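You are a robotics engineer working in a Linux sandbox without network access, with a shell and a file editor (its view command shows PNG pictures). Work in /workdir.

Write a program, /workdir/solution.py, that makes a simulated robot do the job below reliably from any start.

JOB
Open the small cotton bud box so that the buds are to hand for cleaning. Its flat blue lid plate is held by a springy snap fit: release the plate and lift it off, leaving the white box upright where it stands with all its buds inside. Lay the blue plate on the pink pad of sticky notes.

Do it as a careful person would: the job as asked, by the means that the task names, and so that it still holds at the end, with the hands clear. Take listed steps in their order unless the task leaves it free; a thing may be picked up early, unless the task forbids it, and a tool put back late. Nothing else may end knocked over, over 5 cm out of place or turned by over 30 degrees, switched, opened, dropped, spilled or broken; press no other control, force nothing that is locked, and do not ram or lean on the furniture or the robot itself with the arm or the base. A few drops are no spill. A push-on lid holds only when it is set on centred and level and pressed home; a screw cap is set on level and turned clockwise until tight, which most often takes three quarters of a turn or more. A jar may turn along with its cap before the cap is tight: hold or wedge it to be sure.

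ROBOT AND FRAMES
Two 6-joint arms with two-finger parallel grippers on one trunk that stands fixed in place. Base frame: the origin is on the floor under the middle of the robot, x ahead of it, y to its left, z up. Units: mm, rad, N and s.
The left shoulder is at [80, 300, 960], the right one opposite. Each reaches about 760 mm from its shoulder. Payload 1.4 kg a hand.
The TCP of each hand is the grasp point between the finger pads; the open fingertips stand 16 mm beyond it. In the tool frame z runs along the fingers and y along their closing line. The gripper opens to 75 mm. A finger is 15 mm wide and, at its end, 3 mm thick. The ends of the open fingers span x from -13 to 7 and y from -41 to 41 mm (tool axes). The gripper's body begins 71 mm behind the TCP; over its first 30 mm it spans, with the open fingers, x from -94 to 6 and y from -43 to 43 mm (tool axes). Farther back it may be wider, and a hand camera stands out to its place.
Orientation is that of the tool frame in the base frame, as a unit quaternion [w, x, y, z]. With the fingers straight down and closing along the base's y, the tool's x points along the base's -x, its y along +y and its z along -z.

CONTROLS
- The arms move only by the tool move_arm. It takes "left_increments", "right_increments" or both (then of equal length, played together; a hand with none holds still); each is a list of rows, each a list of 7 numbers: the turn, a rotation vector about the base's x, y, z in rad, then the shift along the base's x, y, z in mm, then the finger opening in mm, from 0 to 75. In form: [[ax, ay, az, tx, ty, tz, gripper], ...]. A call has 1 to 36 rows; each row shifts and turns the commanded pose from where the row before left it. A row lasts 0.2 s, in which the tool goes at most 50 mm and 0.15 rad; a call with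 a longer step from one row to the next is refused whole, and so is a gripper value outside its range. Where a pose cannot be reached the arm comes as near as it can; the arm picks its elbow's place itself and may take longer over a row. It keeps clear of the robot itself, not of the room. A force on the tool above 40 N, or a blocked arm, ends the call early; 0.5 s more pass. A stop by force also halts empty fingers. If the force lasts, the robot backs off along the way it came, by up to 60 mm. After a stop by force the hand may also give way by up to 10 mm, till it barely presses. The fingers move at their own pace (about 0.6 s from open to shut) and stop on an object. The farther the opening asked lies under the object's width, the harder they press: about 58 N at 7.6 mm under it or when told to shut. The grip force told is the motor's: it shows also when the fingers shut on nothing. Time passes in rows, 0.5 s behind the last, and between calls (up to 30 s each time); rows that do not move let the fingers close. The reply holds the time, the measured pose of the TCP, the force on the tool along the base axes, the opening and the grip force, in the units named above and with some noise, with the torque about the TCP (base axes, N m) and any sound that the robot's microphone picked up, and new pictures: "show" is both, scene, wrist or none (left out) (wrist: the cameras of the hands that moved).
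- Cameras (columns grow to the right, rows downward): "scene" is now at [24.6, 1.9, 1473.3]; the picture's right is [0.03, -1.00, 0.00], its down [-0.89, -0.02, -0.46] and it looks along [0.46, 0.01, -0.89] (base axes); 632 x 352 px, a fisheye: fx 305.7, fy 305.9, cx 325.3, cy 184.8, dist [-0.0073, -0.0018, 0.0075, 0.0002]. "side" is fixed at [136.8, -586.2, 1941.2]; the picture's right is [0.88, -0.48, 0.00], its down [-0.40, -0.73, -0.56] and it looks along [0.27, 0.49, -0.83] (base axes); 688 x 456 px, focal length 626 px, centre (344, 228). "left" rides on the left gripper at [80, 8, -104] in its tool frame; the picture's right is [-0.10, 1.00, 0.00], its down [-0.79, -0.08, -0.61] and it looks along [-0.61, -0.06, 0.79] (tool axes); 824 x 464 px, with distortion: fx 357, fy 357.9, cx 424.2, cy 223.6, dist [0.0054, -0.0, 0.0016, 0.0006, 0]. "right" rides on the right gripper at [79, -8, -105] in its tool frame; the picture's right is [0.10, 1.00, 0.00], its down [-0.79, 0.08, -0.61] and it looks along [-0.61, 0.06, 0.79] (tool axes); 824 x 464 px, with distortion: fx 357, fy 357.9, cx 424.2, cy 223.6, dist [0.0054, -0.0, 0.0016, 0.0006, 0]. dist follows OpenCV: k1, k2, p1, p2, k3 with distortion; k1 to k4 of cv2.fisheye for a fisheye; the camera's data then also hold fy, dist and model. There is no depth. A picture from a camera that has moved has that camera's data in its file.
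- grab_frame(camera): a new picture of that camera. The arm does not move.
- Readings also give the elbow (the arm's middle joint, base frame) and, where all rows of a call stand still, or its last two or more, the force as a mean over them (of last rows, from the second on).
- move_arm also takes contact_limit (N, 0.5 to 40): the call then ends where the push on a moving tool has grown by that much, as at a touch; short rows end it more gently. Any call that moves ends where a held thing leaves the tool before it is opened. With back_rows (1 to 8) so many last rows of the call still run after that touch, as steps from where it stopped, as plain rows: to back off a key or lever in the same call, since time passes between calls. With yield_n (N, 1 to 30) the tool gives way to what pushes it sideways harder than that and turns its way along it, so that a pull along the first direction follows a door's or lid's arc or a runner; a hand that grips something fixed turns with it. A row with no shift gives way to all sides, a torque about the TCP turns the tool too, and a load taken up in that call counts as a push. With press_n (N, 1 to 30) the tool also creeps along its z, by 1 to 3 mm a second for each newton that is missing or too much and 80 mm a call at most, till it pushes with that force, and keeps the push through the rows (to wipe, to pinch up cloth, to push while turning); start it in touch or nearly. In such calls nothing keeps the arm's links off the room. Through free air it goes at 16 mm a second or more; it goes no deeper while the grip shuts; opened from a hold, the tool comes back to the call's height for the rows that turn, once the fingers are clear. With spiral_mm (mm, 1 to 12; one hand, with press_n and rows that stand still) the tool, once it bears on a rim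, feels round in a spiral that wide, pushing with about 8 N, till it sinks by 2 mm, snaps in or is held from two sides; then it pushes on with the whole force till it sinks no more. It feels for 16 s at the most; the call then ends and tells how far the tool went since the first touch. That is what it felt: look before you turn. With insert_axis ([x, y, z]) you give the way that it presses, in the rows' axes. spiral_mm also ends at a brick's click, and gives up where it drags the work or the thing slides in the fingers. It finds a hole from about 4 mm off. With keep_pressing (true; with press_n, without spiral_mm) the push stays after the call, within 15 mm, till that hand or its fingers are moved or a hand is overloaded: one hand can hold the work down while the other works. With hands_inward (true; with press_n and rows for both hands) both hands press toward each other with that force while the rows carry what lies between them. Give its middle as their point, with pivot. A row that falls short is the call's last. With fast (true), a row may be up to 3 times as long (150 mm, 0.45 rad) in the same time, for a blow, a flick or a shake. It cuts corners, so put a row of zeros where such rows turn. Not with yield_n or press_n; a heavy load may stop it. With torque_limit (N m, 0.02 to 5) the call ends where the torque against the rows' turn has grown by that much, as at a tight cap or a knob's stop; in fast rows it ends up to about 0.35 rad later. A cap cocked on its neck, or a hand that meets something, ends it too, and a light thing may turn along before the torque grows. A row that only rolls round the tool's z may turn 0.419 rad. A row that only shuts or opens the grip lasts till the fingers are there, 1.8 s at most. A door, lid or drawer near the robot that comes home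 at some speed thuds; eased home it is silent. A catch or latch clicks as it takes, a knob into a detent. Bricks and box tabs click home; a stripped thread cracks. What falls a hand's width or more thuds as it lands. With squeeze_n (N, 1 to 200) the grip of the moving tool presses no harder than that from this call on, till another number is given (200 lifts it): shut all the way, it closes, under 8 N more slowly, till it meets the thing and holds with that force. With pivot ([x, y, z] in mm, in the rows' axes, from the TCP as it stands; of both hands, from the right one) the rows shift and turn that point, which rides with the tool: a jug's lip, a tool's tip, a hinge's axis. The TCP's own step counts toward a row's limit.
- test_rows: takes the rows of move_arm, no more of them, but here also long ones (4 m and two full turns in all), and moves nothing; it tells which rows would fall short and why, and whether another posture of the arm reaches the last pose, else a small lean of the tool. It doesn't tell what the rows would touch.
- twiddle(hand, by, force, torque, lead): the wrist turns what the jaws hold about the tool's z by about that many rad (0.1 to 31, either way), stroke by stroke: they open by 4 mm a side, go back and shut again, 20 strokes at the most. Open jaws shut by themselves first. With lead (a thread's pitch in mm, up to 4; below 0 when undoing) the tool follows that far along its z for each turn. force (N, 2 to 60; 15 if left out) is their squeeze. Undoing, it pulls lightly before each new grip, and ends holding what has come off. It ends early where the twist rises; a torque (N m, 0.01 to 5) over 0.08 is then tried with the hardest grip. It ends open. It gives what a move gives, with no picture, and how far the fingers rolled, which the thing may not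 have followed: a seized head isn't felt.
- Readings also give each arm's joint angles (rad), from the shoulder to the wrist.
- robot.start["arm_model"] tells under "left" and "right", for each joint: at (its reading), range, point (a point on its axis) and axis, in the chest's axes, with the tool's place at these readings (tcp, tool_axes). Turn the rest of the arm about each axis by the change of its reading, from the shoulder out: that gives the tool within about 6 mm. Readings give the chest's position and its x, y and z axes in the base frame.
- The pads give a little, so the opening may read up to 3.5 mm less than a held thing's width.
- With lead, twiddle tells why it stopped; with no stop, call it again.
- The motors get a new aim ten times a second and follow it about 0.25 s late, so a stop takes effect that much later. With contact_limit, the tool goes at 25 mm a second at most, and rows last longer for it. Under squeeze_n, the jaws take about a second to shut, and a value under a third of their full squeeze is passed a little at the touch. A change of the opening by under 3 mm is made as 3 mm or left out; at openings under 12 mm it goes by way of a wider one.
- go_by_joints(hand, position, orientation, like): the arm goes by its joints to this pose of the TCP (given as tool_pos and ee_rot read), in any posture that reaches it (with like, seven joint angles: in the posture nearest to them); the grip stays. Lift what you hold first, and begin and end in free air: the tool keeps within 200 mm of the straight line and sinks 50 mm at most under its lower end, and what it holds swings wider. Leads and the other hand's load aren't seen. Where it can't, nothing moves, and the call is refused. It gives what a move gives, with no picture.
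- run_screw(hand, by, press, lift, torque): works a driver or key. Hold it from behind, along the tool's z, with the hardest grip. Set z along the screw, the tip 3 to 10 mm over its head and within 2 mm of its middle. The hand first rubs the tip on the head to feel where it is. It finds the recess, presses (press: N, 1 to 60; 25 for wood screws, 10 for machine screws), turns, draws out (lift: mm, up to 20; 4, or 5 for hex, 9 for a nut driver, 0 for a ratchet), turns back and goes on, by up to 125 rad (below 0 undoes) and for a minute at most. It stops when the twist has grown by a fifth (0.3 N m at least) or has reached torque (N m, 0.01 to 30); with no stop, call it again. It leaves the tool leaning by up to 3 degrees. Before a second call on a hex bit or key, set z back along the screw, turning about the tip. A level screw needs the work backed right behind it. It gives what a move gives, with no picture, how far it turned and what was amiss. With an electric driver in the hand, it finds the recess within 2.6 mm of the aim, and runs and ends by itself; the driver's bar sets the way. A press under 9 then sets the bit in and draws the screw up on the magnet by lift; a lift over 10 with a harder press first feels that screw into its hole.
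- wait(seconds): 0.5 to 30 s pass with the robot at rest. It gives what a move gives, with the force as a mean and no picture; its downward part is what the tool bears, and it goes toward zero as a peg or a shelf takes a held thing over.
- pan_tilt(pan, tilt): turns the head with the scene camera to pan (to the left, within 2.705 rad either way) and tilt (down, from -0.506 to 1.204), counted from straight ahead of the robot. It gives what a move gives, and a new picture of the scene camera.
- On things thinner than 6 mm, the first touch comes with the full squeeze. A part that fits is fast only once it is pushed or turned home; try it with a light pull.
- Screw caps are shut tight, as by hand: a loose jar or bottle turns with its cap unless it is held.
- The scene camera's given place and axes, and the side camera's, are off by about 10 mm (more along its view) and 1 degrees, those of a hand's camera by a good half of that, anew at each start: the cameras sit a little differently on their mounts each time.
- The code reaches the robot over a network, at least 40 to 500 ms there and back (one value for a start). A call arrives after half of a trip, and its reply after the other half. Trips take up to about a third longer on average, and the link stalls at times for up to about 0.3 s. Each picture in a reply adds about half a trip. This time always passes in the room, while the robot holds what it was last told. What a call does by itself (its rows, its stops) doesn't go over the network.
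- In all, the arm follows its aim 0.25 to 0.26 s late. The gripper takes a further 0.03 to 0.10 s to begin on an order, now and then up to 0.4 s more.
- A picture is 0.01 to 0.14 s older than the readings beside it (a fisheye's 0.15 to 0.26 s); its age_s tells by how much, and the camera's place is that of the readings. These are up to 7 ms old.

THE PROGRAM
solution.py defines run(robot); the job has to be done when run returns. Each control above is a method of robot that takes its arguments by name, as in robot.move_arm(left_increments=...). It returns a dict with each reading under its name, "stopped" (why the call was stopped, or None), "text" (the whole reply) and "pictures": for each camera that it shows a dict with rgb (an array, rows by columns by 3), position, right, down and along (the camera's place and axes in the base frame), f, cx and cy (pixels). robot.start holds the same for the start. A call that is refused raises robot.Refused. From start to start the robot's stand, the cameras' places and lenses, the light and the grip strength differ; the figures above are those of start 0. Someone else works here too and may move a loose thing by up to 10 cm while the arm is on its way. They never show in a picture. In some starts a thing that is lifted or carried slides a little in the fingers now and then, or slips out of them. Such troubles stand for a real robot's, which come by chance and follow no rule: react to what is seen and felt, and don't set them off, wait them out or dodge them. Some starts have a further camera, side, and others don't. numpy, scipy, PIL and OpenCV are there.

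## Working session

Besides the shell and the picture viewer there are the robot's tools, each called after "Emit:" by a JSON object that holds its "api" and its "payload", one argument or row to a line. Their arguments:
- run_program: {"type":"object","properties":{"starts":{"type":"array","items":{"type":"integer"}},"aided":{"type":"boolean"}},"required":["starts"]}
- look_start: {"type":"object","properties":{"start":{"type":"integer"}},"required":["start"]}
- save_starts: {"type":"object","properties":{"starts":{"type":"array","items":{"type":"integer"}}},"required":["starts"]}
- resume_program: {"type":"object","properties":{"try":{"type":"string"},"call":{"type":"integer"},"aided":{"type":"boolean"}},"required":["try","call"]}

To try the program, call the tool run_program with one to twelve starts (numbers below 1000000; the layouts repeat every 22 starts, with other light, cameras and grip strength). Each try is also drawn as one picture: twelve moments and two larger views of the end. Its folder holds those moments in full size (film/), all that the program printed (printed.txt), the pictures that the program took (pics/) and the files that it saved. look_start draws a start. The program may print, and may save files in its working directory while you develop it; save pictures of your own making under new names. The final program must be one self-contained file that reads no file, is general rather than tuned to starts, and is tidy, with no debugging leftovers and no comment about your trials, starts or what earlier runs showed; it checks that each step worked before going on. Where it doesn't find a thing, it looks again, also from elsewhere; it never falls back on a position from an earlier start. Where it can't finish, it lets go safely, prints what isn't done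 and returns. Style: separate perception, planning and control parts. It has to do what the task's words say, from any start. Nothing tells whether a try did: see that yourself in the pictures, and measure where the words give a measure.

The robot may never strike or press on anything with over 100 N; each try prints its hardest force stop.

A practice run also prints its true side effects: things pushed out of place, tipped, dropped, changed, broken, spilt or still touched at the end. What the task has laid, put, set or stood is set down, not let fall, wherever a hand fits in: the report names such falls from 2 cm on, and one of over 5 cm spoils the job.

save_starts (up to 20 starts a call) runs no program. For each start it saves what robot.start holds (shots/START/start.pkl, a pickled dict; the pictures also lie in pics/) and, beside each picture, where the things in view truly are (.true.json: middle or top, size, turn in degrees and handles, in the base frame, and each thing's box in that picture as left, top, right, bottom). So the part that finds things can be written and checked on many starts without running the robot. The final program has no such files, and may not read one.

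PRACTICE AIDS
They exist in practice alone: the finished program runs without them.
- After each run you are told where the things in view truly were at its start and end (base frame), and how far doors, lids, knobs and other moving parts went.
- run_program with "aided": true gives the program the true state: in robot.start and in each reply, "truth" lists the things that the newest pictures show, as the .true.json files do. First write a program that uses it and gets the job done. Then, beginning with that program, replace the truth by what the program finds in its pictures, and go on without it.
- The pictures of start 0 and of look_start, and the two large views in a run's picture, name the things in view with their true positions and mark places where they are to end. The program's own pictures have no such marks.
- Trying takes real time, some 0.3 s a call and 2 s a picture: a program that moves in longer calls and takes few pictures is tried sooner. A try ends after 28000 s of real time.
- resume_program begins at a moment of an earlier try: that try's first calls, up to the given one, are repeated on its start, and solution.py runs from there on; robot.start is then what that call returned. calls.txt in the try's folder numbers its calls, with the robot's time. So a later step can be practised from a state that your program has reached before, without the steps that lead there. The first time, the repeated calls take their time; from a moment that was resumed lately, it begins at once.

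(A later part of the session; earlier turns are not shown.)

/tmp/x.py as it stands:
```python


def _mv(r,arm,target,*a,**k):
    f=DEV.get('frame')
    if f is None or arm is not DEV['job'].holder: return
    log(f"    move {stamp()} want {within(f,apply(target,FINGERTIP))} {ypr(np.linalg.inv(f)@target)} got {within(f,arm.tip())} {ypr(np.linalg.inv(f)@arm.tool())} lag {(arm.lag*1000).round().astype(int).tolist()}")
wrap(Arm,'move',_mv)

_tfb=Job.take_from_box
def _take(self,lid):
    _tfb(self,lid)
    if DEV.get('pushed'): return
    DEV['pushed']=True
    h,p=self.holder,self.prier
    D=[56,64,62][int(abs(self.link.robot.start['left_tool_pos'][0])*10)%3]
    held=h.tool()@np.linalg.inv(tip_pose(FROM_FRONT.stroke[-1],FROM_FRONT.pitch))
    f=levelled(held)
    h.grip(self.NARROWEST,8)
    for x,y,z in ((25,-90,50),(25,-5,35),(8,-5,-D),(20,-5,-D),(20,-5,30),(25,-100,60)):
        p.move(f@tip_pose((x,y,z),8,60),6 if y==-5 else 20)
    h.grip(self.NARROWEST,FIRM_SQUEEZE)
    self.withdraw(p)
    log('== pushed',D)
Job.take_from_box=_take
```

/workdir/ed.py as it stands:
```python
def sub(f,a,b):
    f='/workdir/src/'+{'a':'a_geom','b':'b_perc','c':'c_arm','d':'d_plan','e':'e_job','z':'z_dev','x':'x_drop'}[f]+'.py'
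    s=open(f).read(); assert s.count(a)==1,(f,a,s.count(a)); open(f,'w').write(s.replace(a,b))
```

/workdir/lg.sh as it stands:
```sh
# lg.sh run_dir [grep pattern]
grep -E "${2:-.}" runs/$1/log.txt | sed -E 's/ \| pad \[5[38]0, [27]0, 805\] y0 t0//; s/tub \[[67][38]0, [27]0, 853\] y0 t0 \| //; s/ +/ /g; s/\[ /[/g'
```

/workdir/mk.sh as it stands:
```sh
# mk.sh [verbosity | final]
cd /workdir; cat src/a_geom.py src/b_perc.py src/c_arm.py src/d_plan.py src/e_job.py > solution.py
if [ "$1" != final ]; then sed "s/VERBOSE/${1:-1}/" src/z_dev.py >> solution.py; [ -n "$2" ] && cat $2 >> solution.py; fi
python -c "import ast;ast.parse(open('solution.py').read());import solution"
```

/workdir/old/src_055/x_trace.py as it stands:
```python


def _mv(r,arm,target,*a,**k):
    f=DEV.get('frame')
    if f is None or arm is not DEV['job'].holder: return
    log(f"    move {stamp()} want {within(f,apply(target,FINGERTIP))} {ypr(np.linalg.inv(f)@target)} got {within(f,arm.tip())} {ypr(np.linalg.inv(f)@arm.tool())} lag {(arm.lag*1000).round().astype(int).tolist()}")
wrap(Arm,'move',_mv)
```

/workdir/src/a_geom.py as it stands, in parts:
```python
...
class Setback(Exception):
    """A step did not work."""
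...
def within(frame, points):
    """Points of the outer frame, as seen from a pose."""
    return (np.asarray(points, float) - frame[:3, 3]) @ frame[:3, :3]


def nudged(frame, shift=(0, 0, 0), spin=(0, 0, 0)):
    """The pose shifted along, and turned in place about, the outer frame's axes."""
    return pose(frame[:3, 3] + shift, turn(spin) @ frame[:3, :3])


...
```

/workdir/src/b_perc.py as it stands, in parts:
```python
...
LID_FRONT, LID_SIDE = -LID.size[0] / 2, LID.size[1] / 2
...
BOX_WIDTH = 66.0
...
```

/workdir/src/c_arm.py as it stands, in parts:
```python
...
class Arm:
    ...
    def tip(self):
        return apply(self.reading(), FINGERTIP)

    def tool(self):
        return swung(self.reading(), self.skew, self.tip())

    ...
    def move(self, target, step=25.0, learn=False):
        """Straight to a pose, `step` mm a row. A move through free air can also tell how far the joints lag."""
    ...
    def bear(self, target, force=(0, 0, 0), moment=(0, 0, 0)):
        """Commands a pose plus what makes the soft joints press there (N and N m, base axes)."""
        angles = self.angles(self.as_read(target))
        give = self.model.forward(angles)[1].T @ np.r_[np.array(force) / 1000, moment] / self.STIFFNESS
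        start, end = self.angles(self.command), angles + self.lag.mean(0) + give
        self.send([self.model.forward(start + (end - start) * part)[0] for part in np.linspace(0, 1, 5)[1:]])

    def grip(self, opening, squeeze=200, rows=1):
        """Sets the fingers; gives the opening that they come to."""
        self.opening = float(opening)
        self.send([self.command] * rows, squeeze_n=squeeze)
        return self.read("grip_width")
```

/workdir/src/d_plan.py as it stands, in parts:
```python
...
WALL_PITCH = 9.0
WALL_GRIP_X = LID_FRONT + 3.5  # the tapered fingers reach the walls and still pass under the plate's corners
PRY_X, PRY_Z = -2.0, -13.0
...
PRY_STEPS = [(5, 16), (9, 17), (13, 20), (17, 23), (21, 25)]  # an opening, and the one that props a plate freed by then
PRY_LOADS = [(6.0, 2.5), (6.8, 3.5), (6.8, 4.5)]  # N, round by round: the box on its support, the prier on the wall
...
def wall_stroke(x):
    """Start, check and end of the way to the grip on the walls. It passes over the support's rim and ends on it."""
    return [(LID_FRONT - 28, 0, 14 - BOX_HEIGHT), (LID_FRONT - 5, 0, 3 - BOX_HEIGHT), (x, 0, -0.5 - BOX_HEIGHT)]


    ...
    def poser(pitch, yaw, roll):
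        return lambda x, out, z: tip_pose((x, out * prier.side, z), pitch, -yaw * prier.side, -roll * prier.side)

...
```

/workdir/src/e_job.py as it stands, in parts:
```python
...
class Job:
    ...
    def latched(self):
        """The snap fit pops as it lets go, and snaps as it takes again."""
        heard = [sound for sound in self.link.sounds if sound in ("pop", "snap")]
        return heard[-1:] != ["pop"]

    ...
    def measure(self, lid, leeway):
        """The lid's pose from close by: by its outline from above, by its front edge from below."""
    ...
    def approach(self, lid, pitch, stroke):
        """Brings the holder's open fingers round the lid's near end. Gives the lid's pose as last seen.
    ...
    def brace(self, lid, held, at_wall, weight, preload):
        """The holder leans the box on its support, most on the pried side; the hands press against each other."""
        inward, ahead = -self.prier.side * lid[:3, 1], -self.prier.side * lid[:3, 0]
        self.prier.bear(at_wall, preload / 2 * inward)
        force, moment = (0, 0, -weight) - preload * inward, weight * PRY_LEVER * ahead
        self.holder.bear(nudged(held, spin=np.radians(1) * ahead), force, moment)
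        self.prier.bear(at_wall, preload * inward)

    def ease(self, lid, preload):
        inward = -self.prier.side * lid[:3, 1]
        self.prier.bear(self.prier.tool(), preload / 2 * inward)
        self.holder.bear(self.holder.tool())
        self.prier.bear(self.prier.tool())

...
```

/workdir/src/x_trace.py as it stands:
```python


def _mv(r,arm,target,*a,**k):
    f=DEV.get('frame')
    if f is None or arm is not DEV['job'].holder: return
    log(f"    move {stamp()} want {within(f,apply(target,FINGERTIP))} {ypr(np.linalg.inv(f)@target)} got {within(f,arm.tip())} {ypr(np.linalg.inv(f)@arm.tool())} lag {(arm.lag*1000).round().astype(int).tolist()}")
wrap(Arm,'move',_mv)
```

```bash
cd /workdir && python - <<'EOF'
from ed import sub
sub('e','''        for _ in range(5):
            lid = self.measure(self.approach(lid, WALL_PITCH, wall_stroke(x)), 8)
            x = within(lid, holder.tip())[0]
            width = holder.grip(self.NARROWEST, 12, rows=4)
            if BOX_WIDTH - 1.4 < width < BOX_WIDTH + 0.3 and holder.grip(self.NARROWEST - 3, rows=3) > BOX_WIDTH - 2.2:
                return before, nudged(lid, lid[:3, 1] * within(lid, holder.tip())[1])
            x += -2.0 if width > BOX_WIDTH else 1.5
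''','''        for widest in WALL_GRIP_WIDTHS:
            lid = self.measure(self.approach(lid, WALL_PITCH, wall_stroke(x)), 8)
            x = within(lid, holder.tip())[0]
            width = holder.grip(self.NARROWEST, 12, rows=4)
            if BOX_WIDTH - 1.4 < width < widest and holder.grip(self.NARROWEST - 3, rows=3) > BOX_WIDTH - 2.2:
                return before, nudged(lid, lid[:3, 1] * within(lid, holder.tip())[1])
            x += -1.7 if width >= widest else 1.5
''')
sub('d','''
PRY_X, PRY_Z''','''WALL_GRIP_WIDTHS = BOX_WIDTH + np.array([0, 0.25, 0.25, 0.35, 0.35])  # grip by grip; a wider one clamps the plate too

PRY_X, PRY_Z''')
sub('d','# N, round by round: the box on its support, the prier on the wall','# N, pry by pry: the box on its support, the prier on the wall')
sub('e','''    def brace(self, lid, held, at_wall, weight, preload):
        """The holder leans the box on its support, most on the pried side; the hands press against each other."""
''','''    def brace(self, lid, at_wall, weight, preload):
        """The holder leans the box on its support, most on the pried side; the hands press against each other."""
''')
sub('e','self.holder.bear(nudged(held, spin','self.holder.bear(nudged(self.holder.tool(), spin')
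sub('e','''        prier, held = self.prier, self.holder.tool()
        prier.move(lid @ poser(PRY_X, 70, 8), 15, learn=True)
        for weight, preload in PRY_LOADS:
            prier.move(lid @ poser(PRY_X, LID_SIDE + 10, PRY_Z), 5)
            at_wall = lid @ poser(PRY_X, LID_SIDE - 1, PRY_Z)
            prier.move(at_wall, 3)
            self.brace(lid, held, at_wall, weight, preload)
            for opening, prop in PRY_STEPS:
                prier.grip(opening)
                if not self.latched():
                    prier.grip(prop)
                    self.ease(lid, preload)
                    return
            self.ease(lid, preload)
            prier.move(lid @ poser(PRY_X, LID_SIDE + 18, PRY_Z + 8), 4)
            prier.grip(0)
        raise Setback("the snap fit does not let go")
''','''        prier, at_wall = self.prier, lid @ poser(PRY_X, LID_SIDE - 1, PRY_Z)
        weight, preload = PRY_LOADS[min(self.pries, len(PRY_LOADS) - 1)]
        self.pries += 1
        prier.move(lid @ poser(PRY_X, 70, 8), 15, learn=True)
        prier.move(lid @ poser(PRY_X, LID_SIDE + 10, PRY_Z), 5)
        prier.move(at_wall, 3)
        self.brace(lid, at_wall, weight, preload)
        for opening, prop in PRY_STEPS:
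            prier.grip(opening)
            if not self.latched():
                prier.grip(prop)
                self.ease(lid, preload)
                return
        prier.grip(0)
        self.ease(lid, preload)
        prier.move(lid @ poser(PRY_X, LID_SIDE + 18, PRY_Z + 8), 4)
        raise Setback("the snap fit does not let go")
''')
sub('e','''        self.ready = False
''','''        self.ready = False
        self.pries = 0
''')
EOF
cat > src/x_clamp.py <<'EOF'

_gw=Job.grip_walls
def _grip_walls(self,lid):
    global WALL_GRIP_X, WALL_GRIP_WIDTHS
    keep=WALL_GRIP_X,WALL_GRIP_WIDTHS
    if self.pries==0: WALL_GRIP_X,WALL_GRIP_WIDTHS=-38.5,[69]*5
    try: return _gw(self,lid)
    finally: WALL_GRIP_X,WALL_GRIP_WIDTHS=keep
Job.grip_walls=_grip_walls
EOF
cat src/x_trace.py src/x_clamp.py > /tmp/x.py; sh mk.sh 1 /tmp/x.py; awk 'length>120' src/[a-e]*.py
```

```text
(no output)
```

Emit:
{"api": "run_program", "payload": {
  "starts": [26,67,66,64]
}}

```text
start 26: the program ran to its end; ended at 197 s after 148 calls; force stops 0; side effects: none; picture: runs/060_start26/film.png
truly, at the start (base frame, mm): cotton bud box middle [730.0, 20.0, 921.0], turned 0.0 degrees; black USB plug middle [593.0, 193.0, 804.0], turned -59.0 degrees; black USB lead middle [618.0, 361.0, 802.0]; inspection lamp switch middle [580.0, 540.0, 822.0], turned to 0.0 degrees (shut 0.0, open 14.0); white USB lead middle [574.0, 555.0, 809.0]; second white USB plug middle [694.0, 439.0, 804.0], turned -23.0 degrees; sticky notes middle [580.0, 20.0, 805.0], turned 0.0 degrees; inspection lamp middle [650.0, 573.0, 955.0], turned 20.0 degrees; dark grey laptop lid middle [715.0, 229.0, 627.0], turned to 92.0 degrees (shut 0.0, open 135.0); dark grey laptop middle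 [614.0, 230.0, 521.0], turned -90.0 degrees; toner tub lid middle [730.0, 20.0, 907.0], turned 0.0 degrees; cotton bud box lid middle [730.0, 20.0, 932.0], turned 0.0 degrees; beige toner tub middle [730.0, 20.0, 853.0], turned 0.0 degrees; second black USB plug middle [836.0, 284.0, 804.0], turned -42.0 degrees; black laptop lid middle [618.0, 192.0, 510.0], turned to -0.0 degrees (shut 0.0, open 135.0)
truly, at the end (base frame, mm): cotton bud box middle [734.0, 27.0, 921.0], turned 0.0 degrees; black USB plug middle [593.0, 193.0, 804.0], turned -59.0 degrees; black USB lead middle [618.0, 361.0, 802.0]; toner tub lid middle [730.0, 20.0, 907.0], turned 0.0 degrees; cotton bud box lid middle [576.0, 19.0, 812.0], turned -1.0 degrees; sticky notes middle [586.0, 17.0, 805.0], turned 2.0 degrees; beige toner tub middle [730.0, 20.0, 853.0], turned 0.0 degrees; second white USB plug middle [694.0, 439.0, 804.0], turned -23.0 degrees; second black USB plug middle [836.0, 284.0, 804.0], turned -42.0 degrees; inspection lamp middle [650.0, 573.0, 955.0], turned 20.0 degrees; pen pot middle [910.0, 200.0, 849.0], turned 0.0 degrees; white USB lead middle [574.0, 555.0, 809.0]
truly, parts that move: inspection lamp switch turns from 0 (shut) to 14 (open) degrees: 0 at the start, 0 to 0 on the way, 0 at the end; dark grey laptop lid turns from 0 (shut) to 135 (open) degrees: 92 at the start, 92 to 92 on the way, 92 at the end; black laptop lid turns from 0 (shut) to 135 (open) degrees: -0 at the start, -0 to -0 on the way, -0 at the end
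Setback: the snap fit does not let go.
Done: the box is open and its plate lies on the pad.

start 67: the program ran to its end; ended at 334 s after 191 calls; force stops 0; side effects: none; picture: runs/060_start67/film.png
truly, at the start (base frame, mm): cotton bud box middle [730.0, 20.0, 921.0], turned 0.0 degrees; black USB plug middle [593.0, 193.0, 804.0], turned -59.0 degrees; black USB lead middle [618.0, 361.0, 802.0]; inspection lamp switch middle [580.0, 540.0, 822.0], turned to 0.0 degrees (shut 0.0, open 14.0); white USB lead middle [574.0, 555.0, 809.0]; second white USB plug middle [694.0, 439.0, 804.0], turned -23.0 degrees; sticky notes middle [580.0, 20.0, 805.0], turned 0.0 degrees; inspection lamp middle [650.0, 573.0, 955.0], turned 20.0 degrees; dark grey laptop lid middle [715.0, 229.0, 627.0], turned to 92.0 degrees (shut 0.0, open 135.0); dark grey laptop middle [614.0, 230.0, 521.0], turned -90.0 degrees; toner tub lid middle [730.0, 20.0, 907.0], turned 0.0 degrees; cotton bud box lid middle [730.0, 20.0, 932.0], turned 0.0 degrees; beige toner tub middle [730.0, 20.0, 853.0], turned 0.0 degrees; second black USB plug middle [836.0, 284.0, 804.0], turned -42.0 degrees
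truly, at the end (base frame, mm): cotton bud box middle [737.0, 35.0, 921.0], turned 2.0 degrees; black USB plug middle [593.0, 193.0, 804.0], turned -59.0 degrees; black USB lead middle [618.0, 361.0, 802.0]; toner tub lid middle [727.0, 23.0, 907.0], turned 0.0 degrees; cotton bud box lid middle [591.0, 17.0, 812.0], turned 1.0 degrees; sticky notes middle [580.0, 20.0, 805.0], turned 0.0 degrees; beige toner tub middle [727.0, 23.0, 853.0], turned 0.0 degrees; second white USB plug middle [694.0, 439.0, 804.0], turned -23.0 degrees; inspection lamp middle [650.0, 573.0, 955.0], turned 20.0 degrees; second black USB plug middle [836.0, 284.0, 804.0], turned -42.0 degrees; white USB lead middle [574.0, 555.0, 809.0]; pen pot middle [910.0, 200.0, 849.0], turned 0.0 degrees
truly, parts that move: inspection lamp switch turns from 0 (shut) to 14 (open) degrees: 0 at the start, 0 to 0 on the way, 0 at the end; dark grey laptop lid turns from 0 (shut) to 135 (open) degrees: 92 at the start, 92 to 92 on the way, 92 at the end; black laptop lid turns from 0 (shut) to 135 (open) degrees: -0 at the start, -0 to -0 on the way, -0 at the end
Setback: the snap fit does not let go.
Setback: the box's long wall is out of reach.
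Setback: the left arm was stopped (stopped in row 4 (left hand): the arm was blocked (hand on something outside); the commanded pose is now the measured one).
Done: the box is open and its plate lies on the pad.

start 66: the program ran to its end; ended at 188 s after 144 calls; force stops 0; side effects: none; picture: runs/060_start66/film.png
truly, at the start (base frame, mm): cotton bud box middle [680.0, 70.0, 921.0], turned 0.0 degrees; black USB plug middle [543.0, 243.0, 804.0], turned -59.0 degrees; black USB lead middle [568.0, 411.0, 802.0]; sticky notes middle [530.0, 70.0, 805.0], turned 0.0 degrees; second white USB plug middle [644.0, 489.0, 804.0], turned -23.0 degrees; white USB lead middle [524.0, 605.0, 809.0]; inspection lamp middle [600.0, 623.0, 955.0], turned 20.0 degrees; toner tub lid middle [680.0, 70.0, 907.0], turned 0.0 degrees; cotton bud box lid middle [680.0, 70.0, 932.0], turned 0.0 degrees; beige toner tub middle [680.0, 70.0, 853.0], turned 0.0 degrees; second black USB plug middle [786.0, 334.0, 804.0], turned -42.0 degrees; dark grey laptop middle [564.0, 280.0, 521.0], turned -90.0 degrees; black laptop lid middle [568.0, 242.0, 510.0], turned to -0.0 degrees (shut 0.0, open 135.0); black laptop middle [568.0, 242.0, 497.0], turned -91.0 degrees
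truly, at the end (base frame, mm): cotton bud box middle [688.0, 81.0, 921.0], turned 4.0 degrees; toner tub lid middle [680.0, 70.0, 907.0], turned 0.0 degrees; black USB plug middle [543.0, 243.0, 804.0], turned -59.0 degrees; cotton bud box lid middle [538.0, 74.0, 812.0], turned 1.0 degrees; beige toner tub middle [680.0, 70.0, 853.0], turned 0.0 degrees; sticky notes middle [530.0, 70.0, 805.0], turned 0.0 degrees; black USB lead middle [568.0, 411.0, 802.0]; second black USB plug middle [786.0, 334.0, 804.0], turned -42.0 degrees; pen pot middle [860.0, 250.0, 849.0], turned 0.0 degrees; second white USB plug middle [644.0, 489.0, 804.0], turned -23.0 degrees; inspection lamp middle [600.0, 623.0, 955.0], turned 20.0 degrees
truly, parts that move: black laptop lid turns from 0 (shut) to 135 (open) degrees: -0 at the start, -0 to -0 on the way, -0 at the end; dark grey laptop lid turns from 0 (shut) to 135 (open) degrees: 92 at the start, 92 to 92 on the way, 92 at the end
Setback: the snap fit does not let go.
Done: the box is open and its plate lies on the pad.

start 64: the program ran to its end; ended at 221 s after 149 calls; force stops 0; side effects: none; picture: runs/060_start64/film.png
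truly, at the start (base frame, mm): cotton bud box middle [680.0, 20.0, 921.0], turned 0.0 degrees; black USB plug middle [543.0, 193.0, 804.0], turned -59.0 degrees; black USB lead middle [568.0, 361.0, 802.0]; inspection lamp switch middle [530.0, 540.0, 822.0], turned to 0.0 degrees (shut 0.0, open 14.0); second white USB plug middle [644.0, 439.0, 804.0], turned -23.0 degrees; white USB lead middle [524.0, 555.0, 809.0]; sticky notes middle [530.0, 20.0, 805.0], turned 0.0 degrees; inspection lamp middle [600.0, 573.0, 955.0], turned 20.0 degrees; second black USB plug middle [786.0, 284.0, 804.0], turned -42.0 degrees; toner tub lid middle [680.0, 20.0, 907.0], turned 0.0 degrees; cotton bud box lid middle [680.0, 20.0, 932.0], turned 0.0 degrees; beige toner tub middle [680.0, 20.0, 853.0], turned 0.0 degrees; dark grey laptop middle [564.0, 230.0, 521.0], turned -90.0 degrees; black laptop lid middle [568.0, 192.0, 510.0], turned to -0.0 degrees (shut 0.0, open 135.0); black laptop middle [568.0, 192.0, 497.0], turned -91.0 degrees
truly, at the end (base frame, mm): cotton bud box middle [685.0, 25.0, 921.0], turned -1.0 degrees; black USB plug middle [543.0, 193.0, 804.0], turned -59.0 degrees; toner tub lid middle [679.0, 19.0, 907.0], turned 0.0 degrees; black USB lead middle [568.0, 361.0, 802.0]; cotton bud box lid middle [525.0, 17.0, 812.0], turned -1.0 degrees; beige toner tub middle [679.0, 19.0, 853.0], turned 0.0 degrees; sticky notes middle [535.0, 19.0, 805.0], turned -2.0 degrees; second white USB plug middle [644.0, 439.0, 804.0], turned -23.0 degrees; second black USB plug middle [786.0, 284.0, 804.0], turned -42.0 degrees; inspection lamp middle [600.0, 573.0, 955.0], turned 20.0 degrees; pen pot middle [860.0, 200.0, 849.0], turned 0.0 degrees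; white USB lead middle [524.0, 555.0, 809.0]
truly, parts that move: inspection lamp switch turns from 0 (shut) to 14 (open) degrees: 0 at the start, 0 to 0 on the way, 0 at the end; black laptop lid turns from 0 (shut) to 135 (open) degrees: -0 at the start, -0 to -0 on the way, -0 at the end
Setback: the snap fit does not let go.
Done: the box is open and its plate lies on the pad.
```

```bash
cd /workdir && sh lg.sh 060_start67 | sed 's/ lag.*//' | cut -c1-190 | sed -n '/== grip_walls/,$p' | grep -v -E '^ move|^ edge' | head -120
```

```text
== grip_walls #33 t54 
 bear right tip [737.9 -13.9 917.8] cmd [-6.1 10.9 1.5] [0. 0.7 1.7] 
 bear left tip [703.1 18.1 898.5] cmd [-25.5 -1.9 -71.4] [6.2 9.9 -3.2] 
 bear right tip [737. -13.2 916.9] cmd [-10.1 18.1 2.9] [0.1 0.7 2.6] 
== brace #39 t66 
 grip right 5 -> 6.1 g0.1 #40 t68 tip [736.5 -12.1 921.8] 
 grip right 9 -> 9.7 g0.0 #41 t69 tip [736.6 -11.9 923.4] 
 grip right 13 -> 11.9 g0.1 #42 t71 tip [736.3 -11.8 924.2] 
 grip right 17 -> 15.8 g0.1 #43 t72 tip [736. -11.2 926.3] 
 grip right 21 -> 20.2 g0.1 #44 t73 tip [736. -11. 928.5] 
 grip right 0 -> 0.0 g41.4 #45 t75 tip [734.9 -9. 925.5] 
 bear right tip [735.1 -9. 923.6] cmd [-5. 8.2 2.2] [0.3 -0.5 1.2] 
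 bear left tip [705.2 25.4 900.4] cmd [-1.6 -2.2 -2.8] [0.7 0.9 -0.4] 
 bear right tip [736.3 -10.2 924.9] cmd [-1.1 1.4 -1.1] [-0. 0.3 0.1] 
== ease #48 t80 
 !! pry: the snap fit does not let go
 !! release: the snap fit does not let go
== withdraw #52 t90 
 grip left 75.0 -> 74.9 g0.0 #53 t91 tip [704.6 23.9 900.1] 
== withdraw #56 t99 
 spot blue plate [757.4 9. 912.2] [0. 0. -0.2]
 spot pink pad [606.6 5.3 783.1] [0. 0. -0.1]
 grip left 75.0 -> 74.9 g0.0 #63 t108 tip [573.8 229.6 1071.5] 
 grip right 0 -> 0.0 g42.5 #64 t109 tip [572.8 -226.1 1071.2] 
 locate blue plate #66 t113 [739.4 29.6 931.8] [0.2 0.4 3.3] moved [-18.1 20.5 19.6] tip [-100.1 -24.1 66. ]
 -> [739.8 29.3 932.4] skew right [-0.6 -1.5 0. ]
 !! pry_poses: the box's long wall is out of reach
 !! sight_with_prier: the box's long wall is out of reach
 !! release: the box's long wall is out of reach
== withdraw #67 t118 
 grip left 75.0 -> 74.9 g0.0 #68 t119 tip [574.2 229.8 1073.1] 
== withdraw #68 t119 
 spot blue plate [757.4 9. 912.2] [0. 0. -0.2]
 spot pink pad [606.6 5.3 783.1] [0. 0. -0.1]
 grip left 75.0 -> 74.9 g0.1 #75 t128 tip [574.2 229.7 1073.9] 
 grip right 0 -> 0.0 g42.4 #76 t129 tip [572.9 -226.6 1073.2] 
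 locate blue plate #78 t133 [739.4 29. 932. ] [-0.1 -0. 3.3] moved [-18.1 19.9 19.8] tip [-98.7 -24. 68.7]
 -> [739.4 29. 932. ] skew right [-0.5 -1.5 0. ]
 pry angles [2. 42. 70.]
 locate blue plate #80 t135 [739.9 27.1 932.4] [-0.2 -0.3 3.2] moved [0.4 -2. 0.4] tip [-55.2 -19.2 61.1]
 -> [739.6 27.3 932.2] skew right [-0.3 -1.2 0. ]
 pry angles [2. 42. 70.]
== sight_with_prier #81 t138 
 locate blue plate #83 t141 [745.3 42.3 927.1] [0.6 0.1 5.1] moved [6.5 14.6 -5.1] tip [-185.1 -6.6 84.6]
 -> [745.5 41.4 927.2] skew left [0.5 -2.9 -0. ]
 locate blue plate #85 t144 [746.6 37.9 926.8] [-0.7 -0.1 5.2] moved [0.8 -3.6 -0.4] tip [-114.5 5.3 57.8]
 -> [746.4 38.5 926.5] skew left [1.2 -2.7 -0. ]
 slide [8.8 0.8 -1.8] -> [704.2 27.8 900.3]
 grip left 58.0 -> 65.9 g14.7 #96 t162 tip [704.7 27.7 900.5] 
 heard: pop
 grip left 55.0 -> 65.2 g54.3 #97 t164 tip [704.8 27.8 900.5] 
== grip_walls #97 t164 
 bear right tip [742.4 -4.9 920.5] cmd [-8.6 14. 0.3] [0.2 0.3 2.1] 
 !! bear: the left arm was stopped (stopped in row 4 (left hand): the arm was blocked (hand on something outside); the commanded pose is now the measured one)
 !! brace: the left arm was stopped (stopped in row 4 (left hand): the arm was blocked (hand on something outside); the commanded pose is now the measured one)
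 !! pry: the left arm was stopped (stopped in row 4 (left hand): the arm was blocked (hand on something outside); the commanded pose is now the measured one)
 !! release: the left arm was stopped (stopped in row 4 (left hand): the arm was blocked (hand on something outside); the commanded pose is now the measured one)
== withdraw #105 t182 
 heard: snap
 grip left 75.0 -> 74.9 g0.0 #106 t184 tip [704.3 27.3 901.6] 
== withdraw #109 t191 
 spot blue plate [740. 11.8 928.3] [0. 0. -0.4]
 spot pink pad [606.6 5.3 783.1] [0. 0. -0.1]
 grip left 75.0 -> 74.9 g0.1 #116 t200 tip [571.4 227.4 1066.9] 
 grip right 0 -> 0.0 g42.3 #117 t201 tip [581.5 -238.2 1073.4] 
 locate blue plate #119 t205 [739.5 33.4 931.2] [0.1 0.2 2.2] moved [-0.7 21.6 2.9] tip [-107.7 -41.8 85.2]
 -> [739.8 33.2 931.5] skew right [-0.5 -1.4 0. ]
 pry angles [2. 42. 70.]
 locate blue plate #121 t208 [740.8 30.6 931.9] [-0.3 -0.4 1.7] moved [0.8 -2.6 0.3] tip [-49.4 -30.1 60.7]
 -> [740.3 31. 931.7] skew right [-0.2 -1. 0. ]
 pry angles [2. 42. 70.]
== sight_with_prier #122 t210 
 locate blue plate #124 t214 [744.6 45.1 925.8] [0.5 0.1 3.9] moved [4.6 14. -5.9] tip [-186.5 -6.2 80.6]
 -> [744.7 44.4 926. ] skew left [0.7 -2.8 -0. ]
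 locate blue plate #126 t216 [747.1 41.7 925.5] [-0.8 -0.2 4.1] moved [2.2 -2.8 -0.4] tip [-118.7 3.9 48.9]
 -> [747. 42.4 925.2] skew left [1.5 -2.6 -0. ]
 slide [7.9 0.5 -1.8] -> [704.8 31.4 899.8]
 grip left 58.0 -> 65.5 g15.1 #137 t236 tip [705.1 32.2 900.1] 
 heard: pop
 grip left 55.0 -> 65.2 g53.6 #138 t237 tip [705.2 32.3 900.1] 
== grip_walls #138 t237 
 bear right tip [742.3 -2.7 921.4] cmd [-16.5 27.1 -0.4] [0.1 1.1 4.1] 
 bear left tip [704.2 26.5 898.1] cmd [-33.5 -16. -74. ] [4.6 10. -5. ] 
 bear right tip [741.7 -2.1 920.6] cmd [-25.8 41.1 1.3] [0.3 1.2 6.4] 
== brace #144 t250 
 grip right 5 -> 6.1 g0.1 #145 t251 tip [741.9 -1.4 926.4] 
 grip right 16 -> 15.8 g0.0 #146 t252 tip [740.5 0.2 929.4] 
 bear right tip [741.2 -1.1 930.2] cmd [-15.4 24.7 1.1] [0.1 0.6 3.7] 
 bear left tip [705.6 28.8 900.4] cmd [-0.8 -2.6 1.3] [-0.4 -0.2 0. ] 
 bear right tip [743.8 -5.3 930.5] cmd [-7.6 12.7 1.1] [0.2 0.1 1.8] 
== ease #149 t257 
== pry #149 t257 
 grip left 75.0 -> 74.9 g0.0 #150 t259 tip [705.5 28.5 900.3] 
 grip right 11.884272471076779 -> 11.9 g0.0 #154 t266 tip [743.8 -5.3 930.3] 
== lower_prop #155 t266 
== release #155 t266 
 slide [13.5 -0.1 -9.7] -> [718.3 36.1 918.8]
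 bite 7.2
 grip left 58.0 -> 67.7 g8.9 #163 t279 tip [719.3 35.8 918.5] 
 bite 7.8
 underside True 0.52 1.27
 grip left 58.0 -> 67.0 g42.4 #166 t284 tip [718.1 35.5 939.5] 
== withdraw #170 t294 
== take_from_box #171 t297 
 locate pink pad #173 t299 [591. 28.9 799.3] [1.5 0.2 3.7] moved [-15.6 23.6 16.2] tip [-60.2 99. 56.3]
 -> [591.3 27.4 802.1] skew left [0. -2.9 0. ]
 locate pink pad #175 t302 [591. 26.5 802.6] [0. -0.2 3.3] moved [-0.3 -0.9 0.5] tip [-77.6 114.8 81.3]
 -> [590.7 26.4 802.4] skew left [-0. -2.7 0. ]
== find_pad #175 t302 
 droop 0
 padfront True 1.00 1.00 1.00 1.00 1.00 1.00 1.00 1.00 1.00 1.00 1.00 1.00 1.00 1.00 1.00 0.14 0.00
 grip left 58.0 -> 67.7 g9.1 #179 t311 tip [566.2 22.7 843.6] 
 grip left 75.0 -> 74.9 g0.2 #183 t319 tip [565.9 19.4 811.3] 
== lay #184 t322 
 locate blue plate #186 t323 [599. 26. 809.1] [0.1 0.1 4. ] moved [8.2 -0.9 2.3] tip [-89.7 2.2 68.9]
 padround True 0.48
== check #187 t323 
== withdraw #187 t323 
 grip left 75.0 -> 74.9 g0.1 #188 t326 tip [509.4 21.7 878.3] 
== withdraw #191 t333 
```

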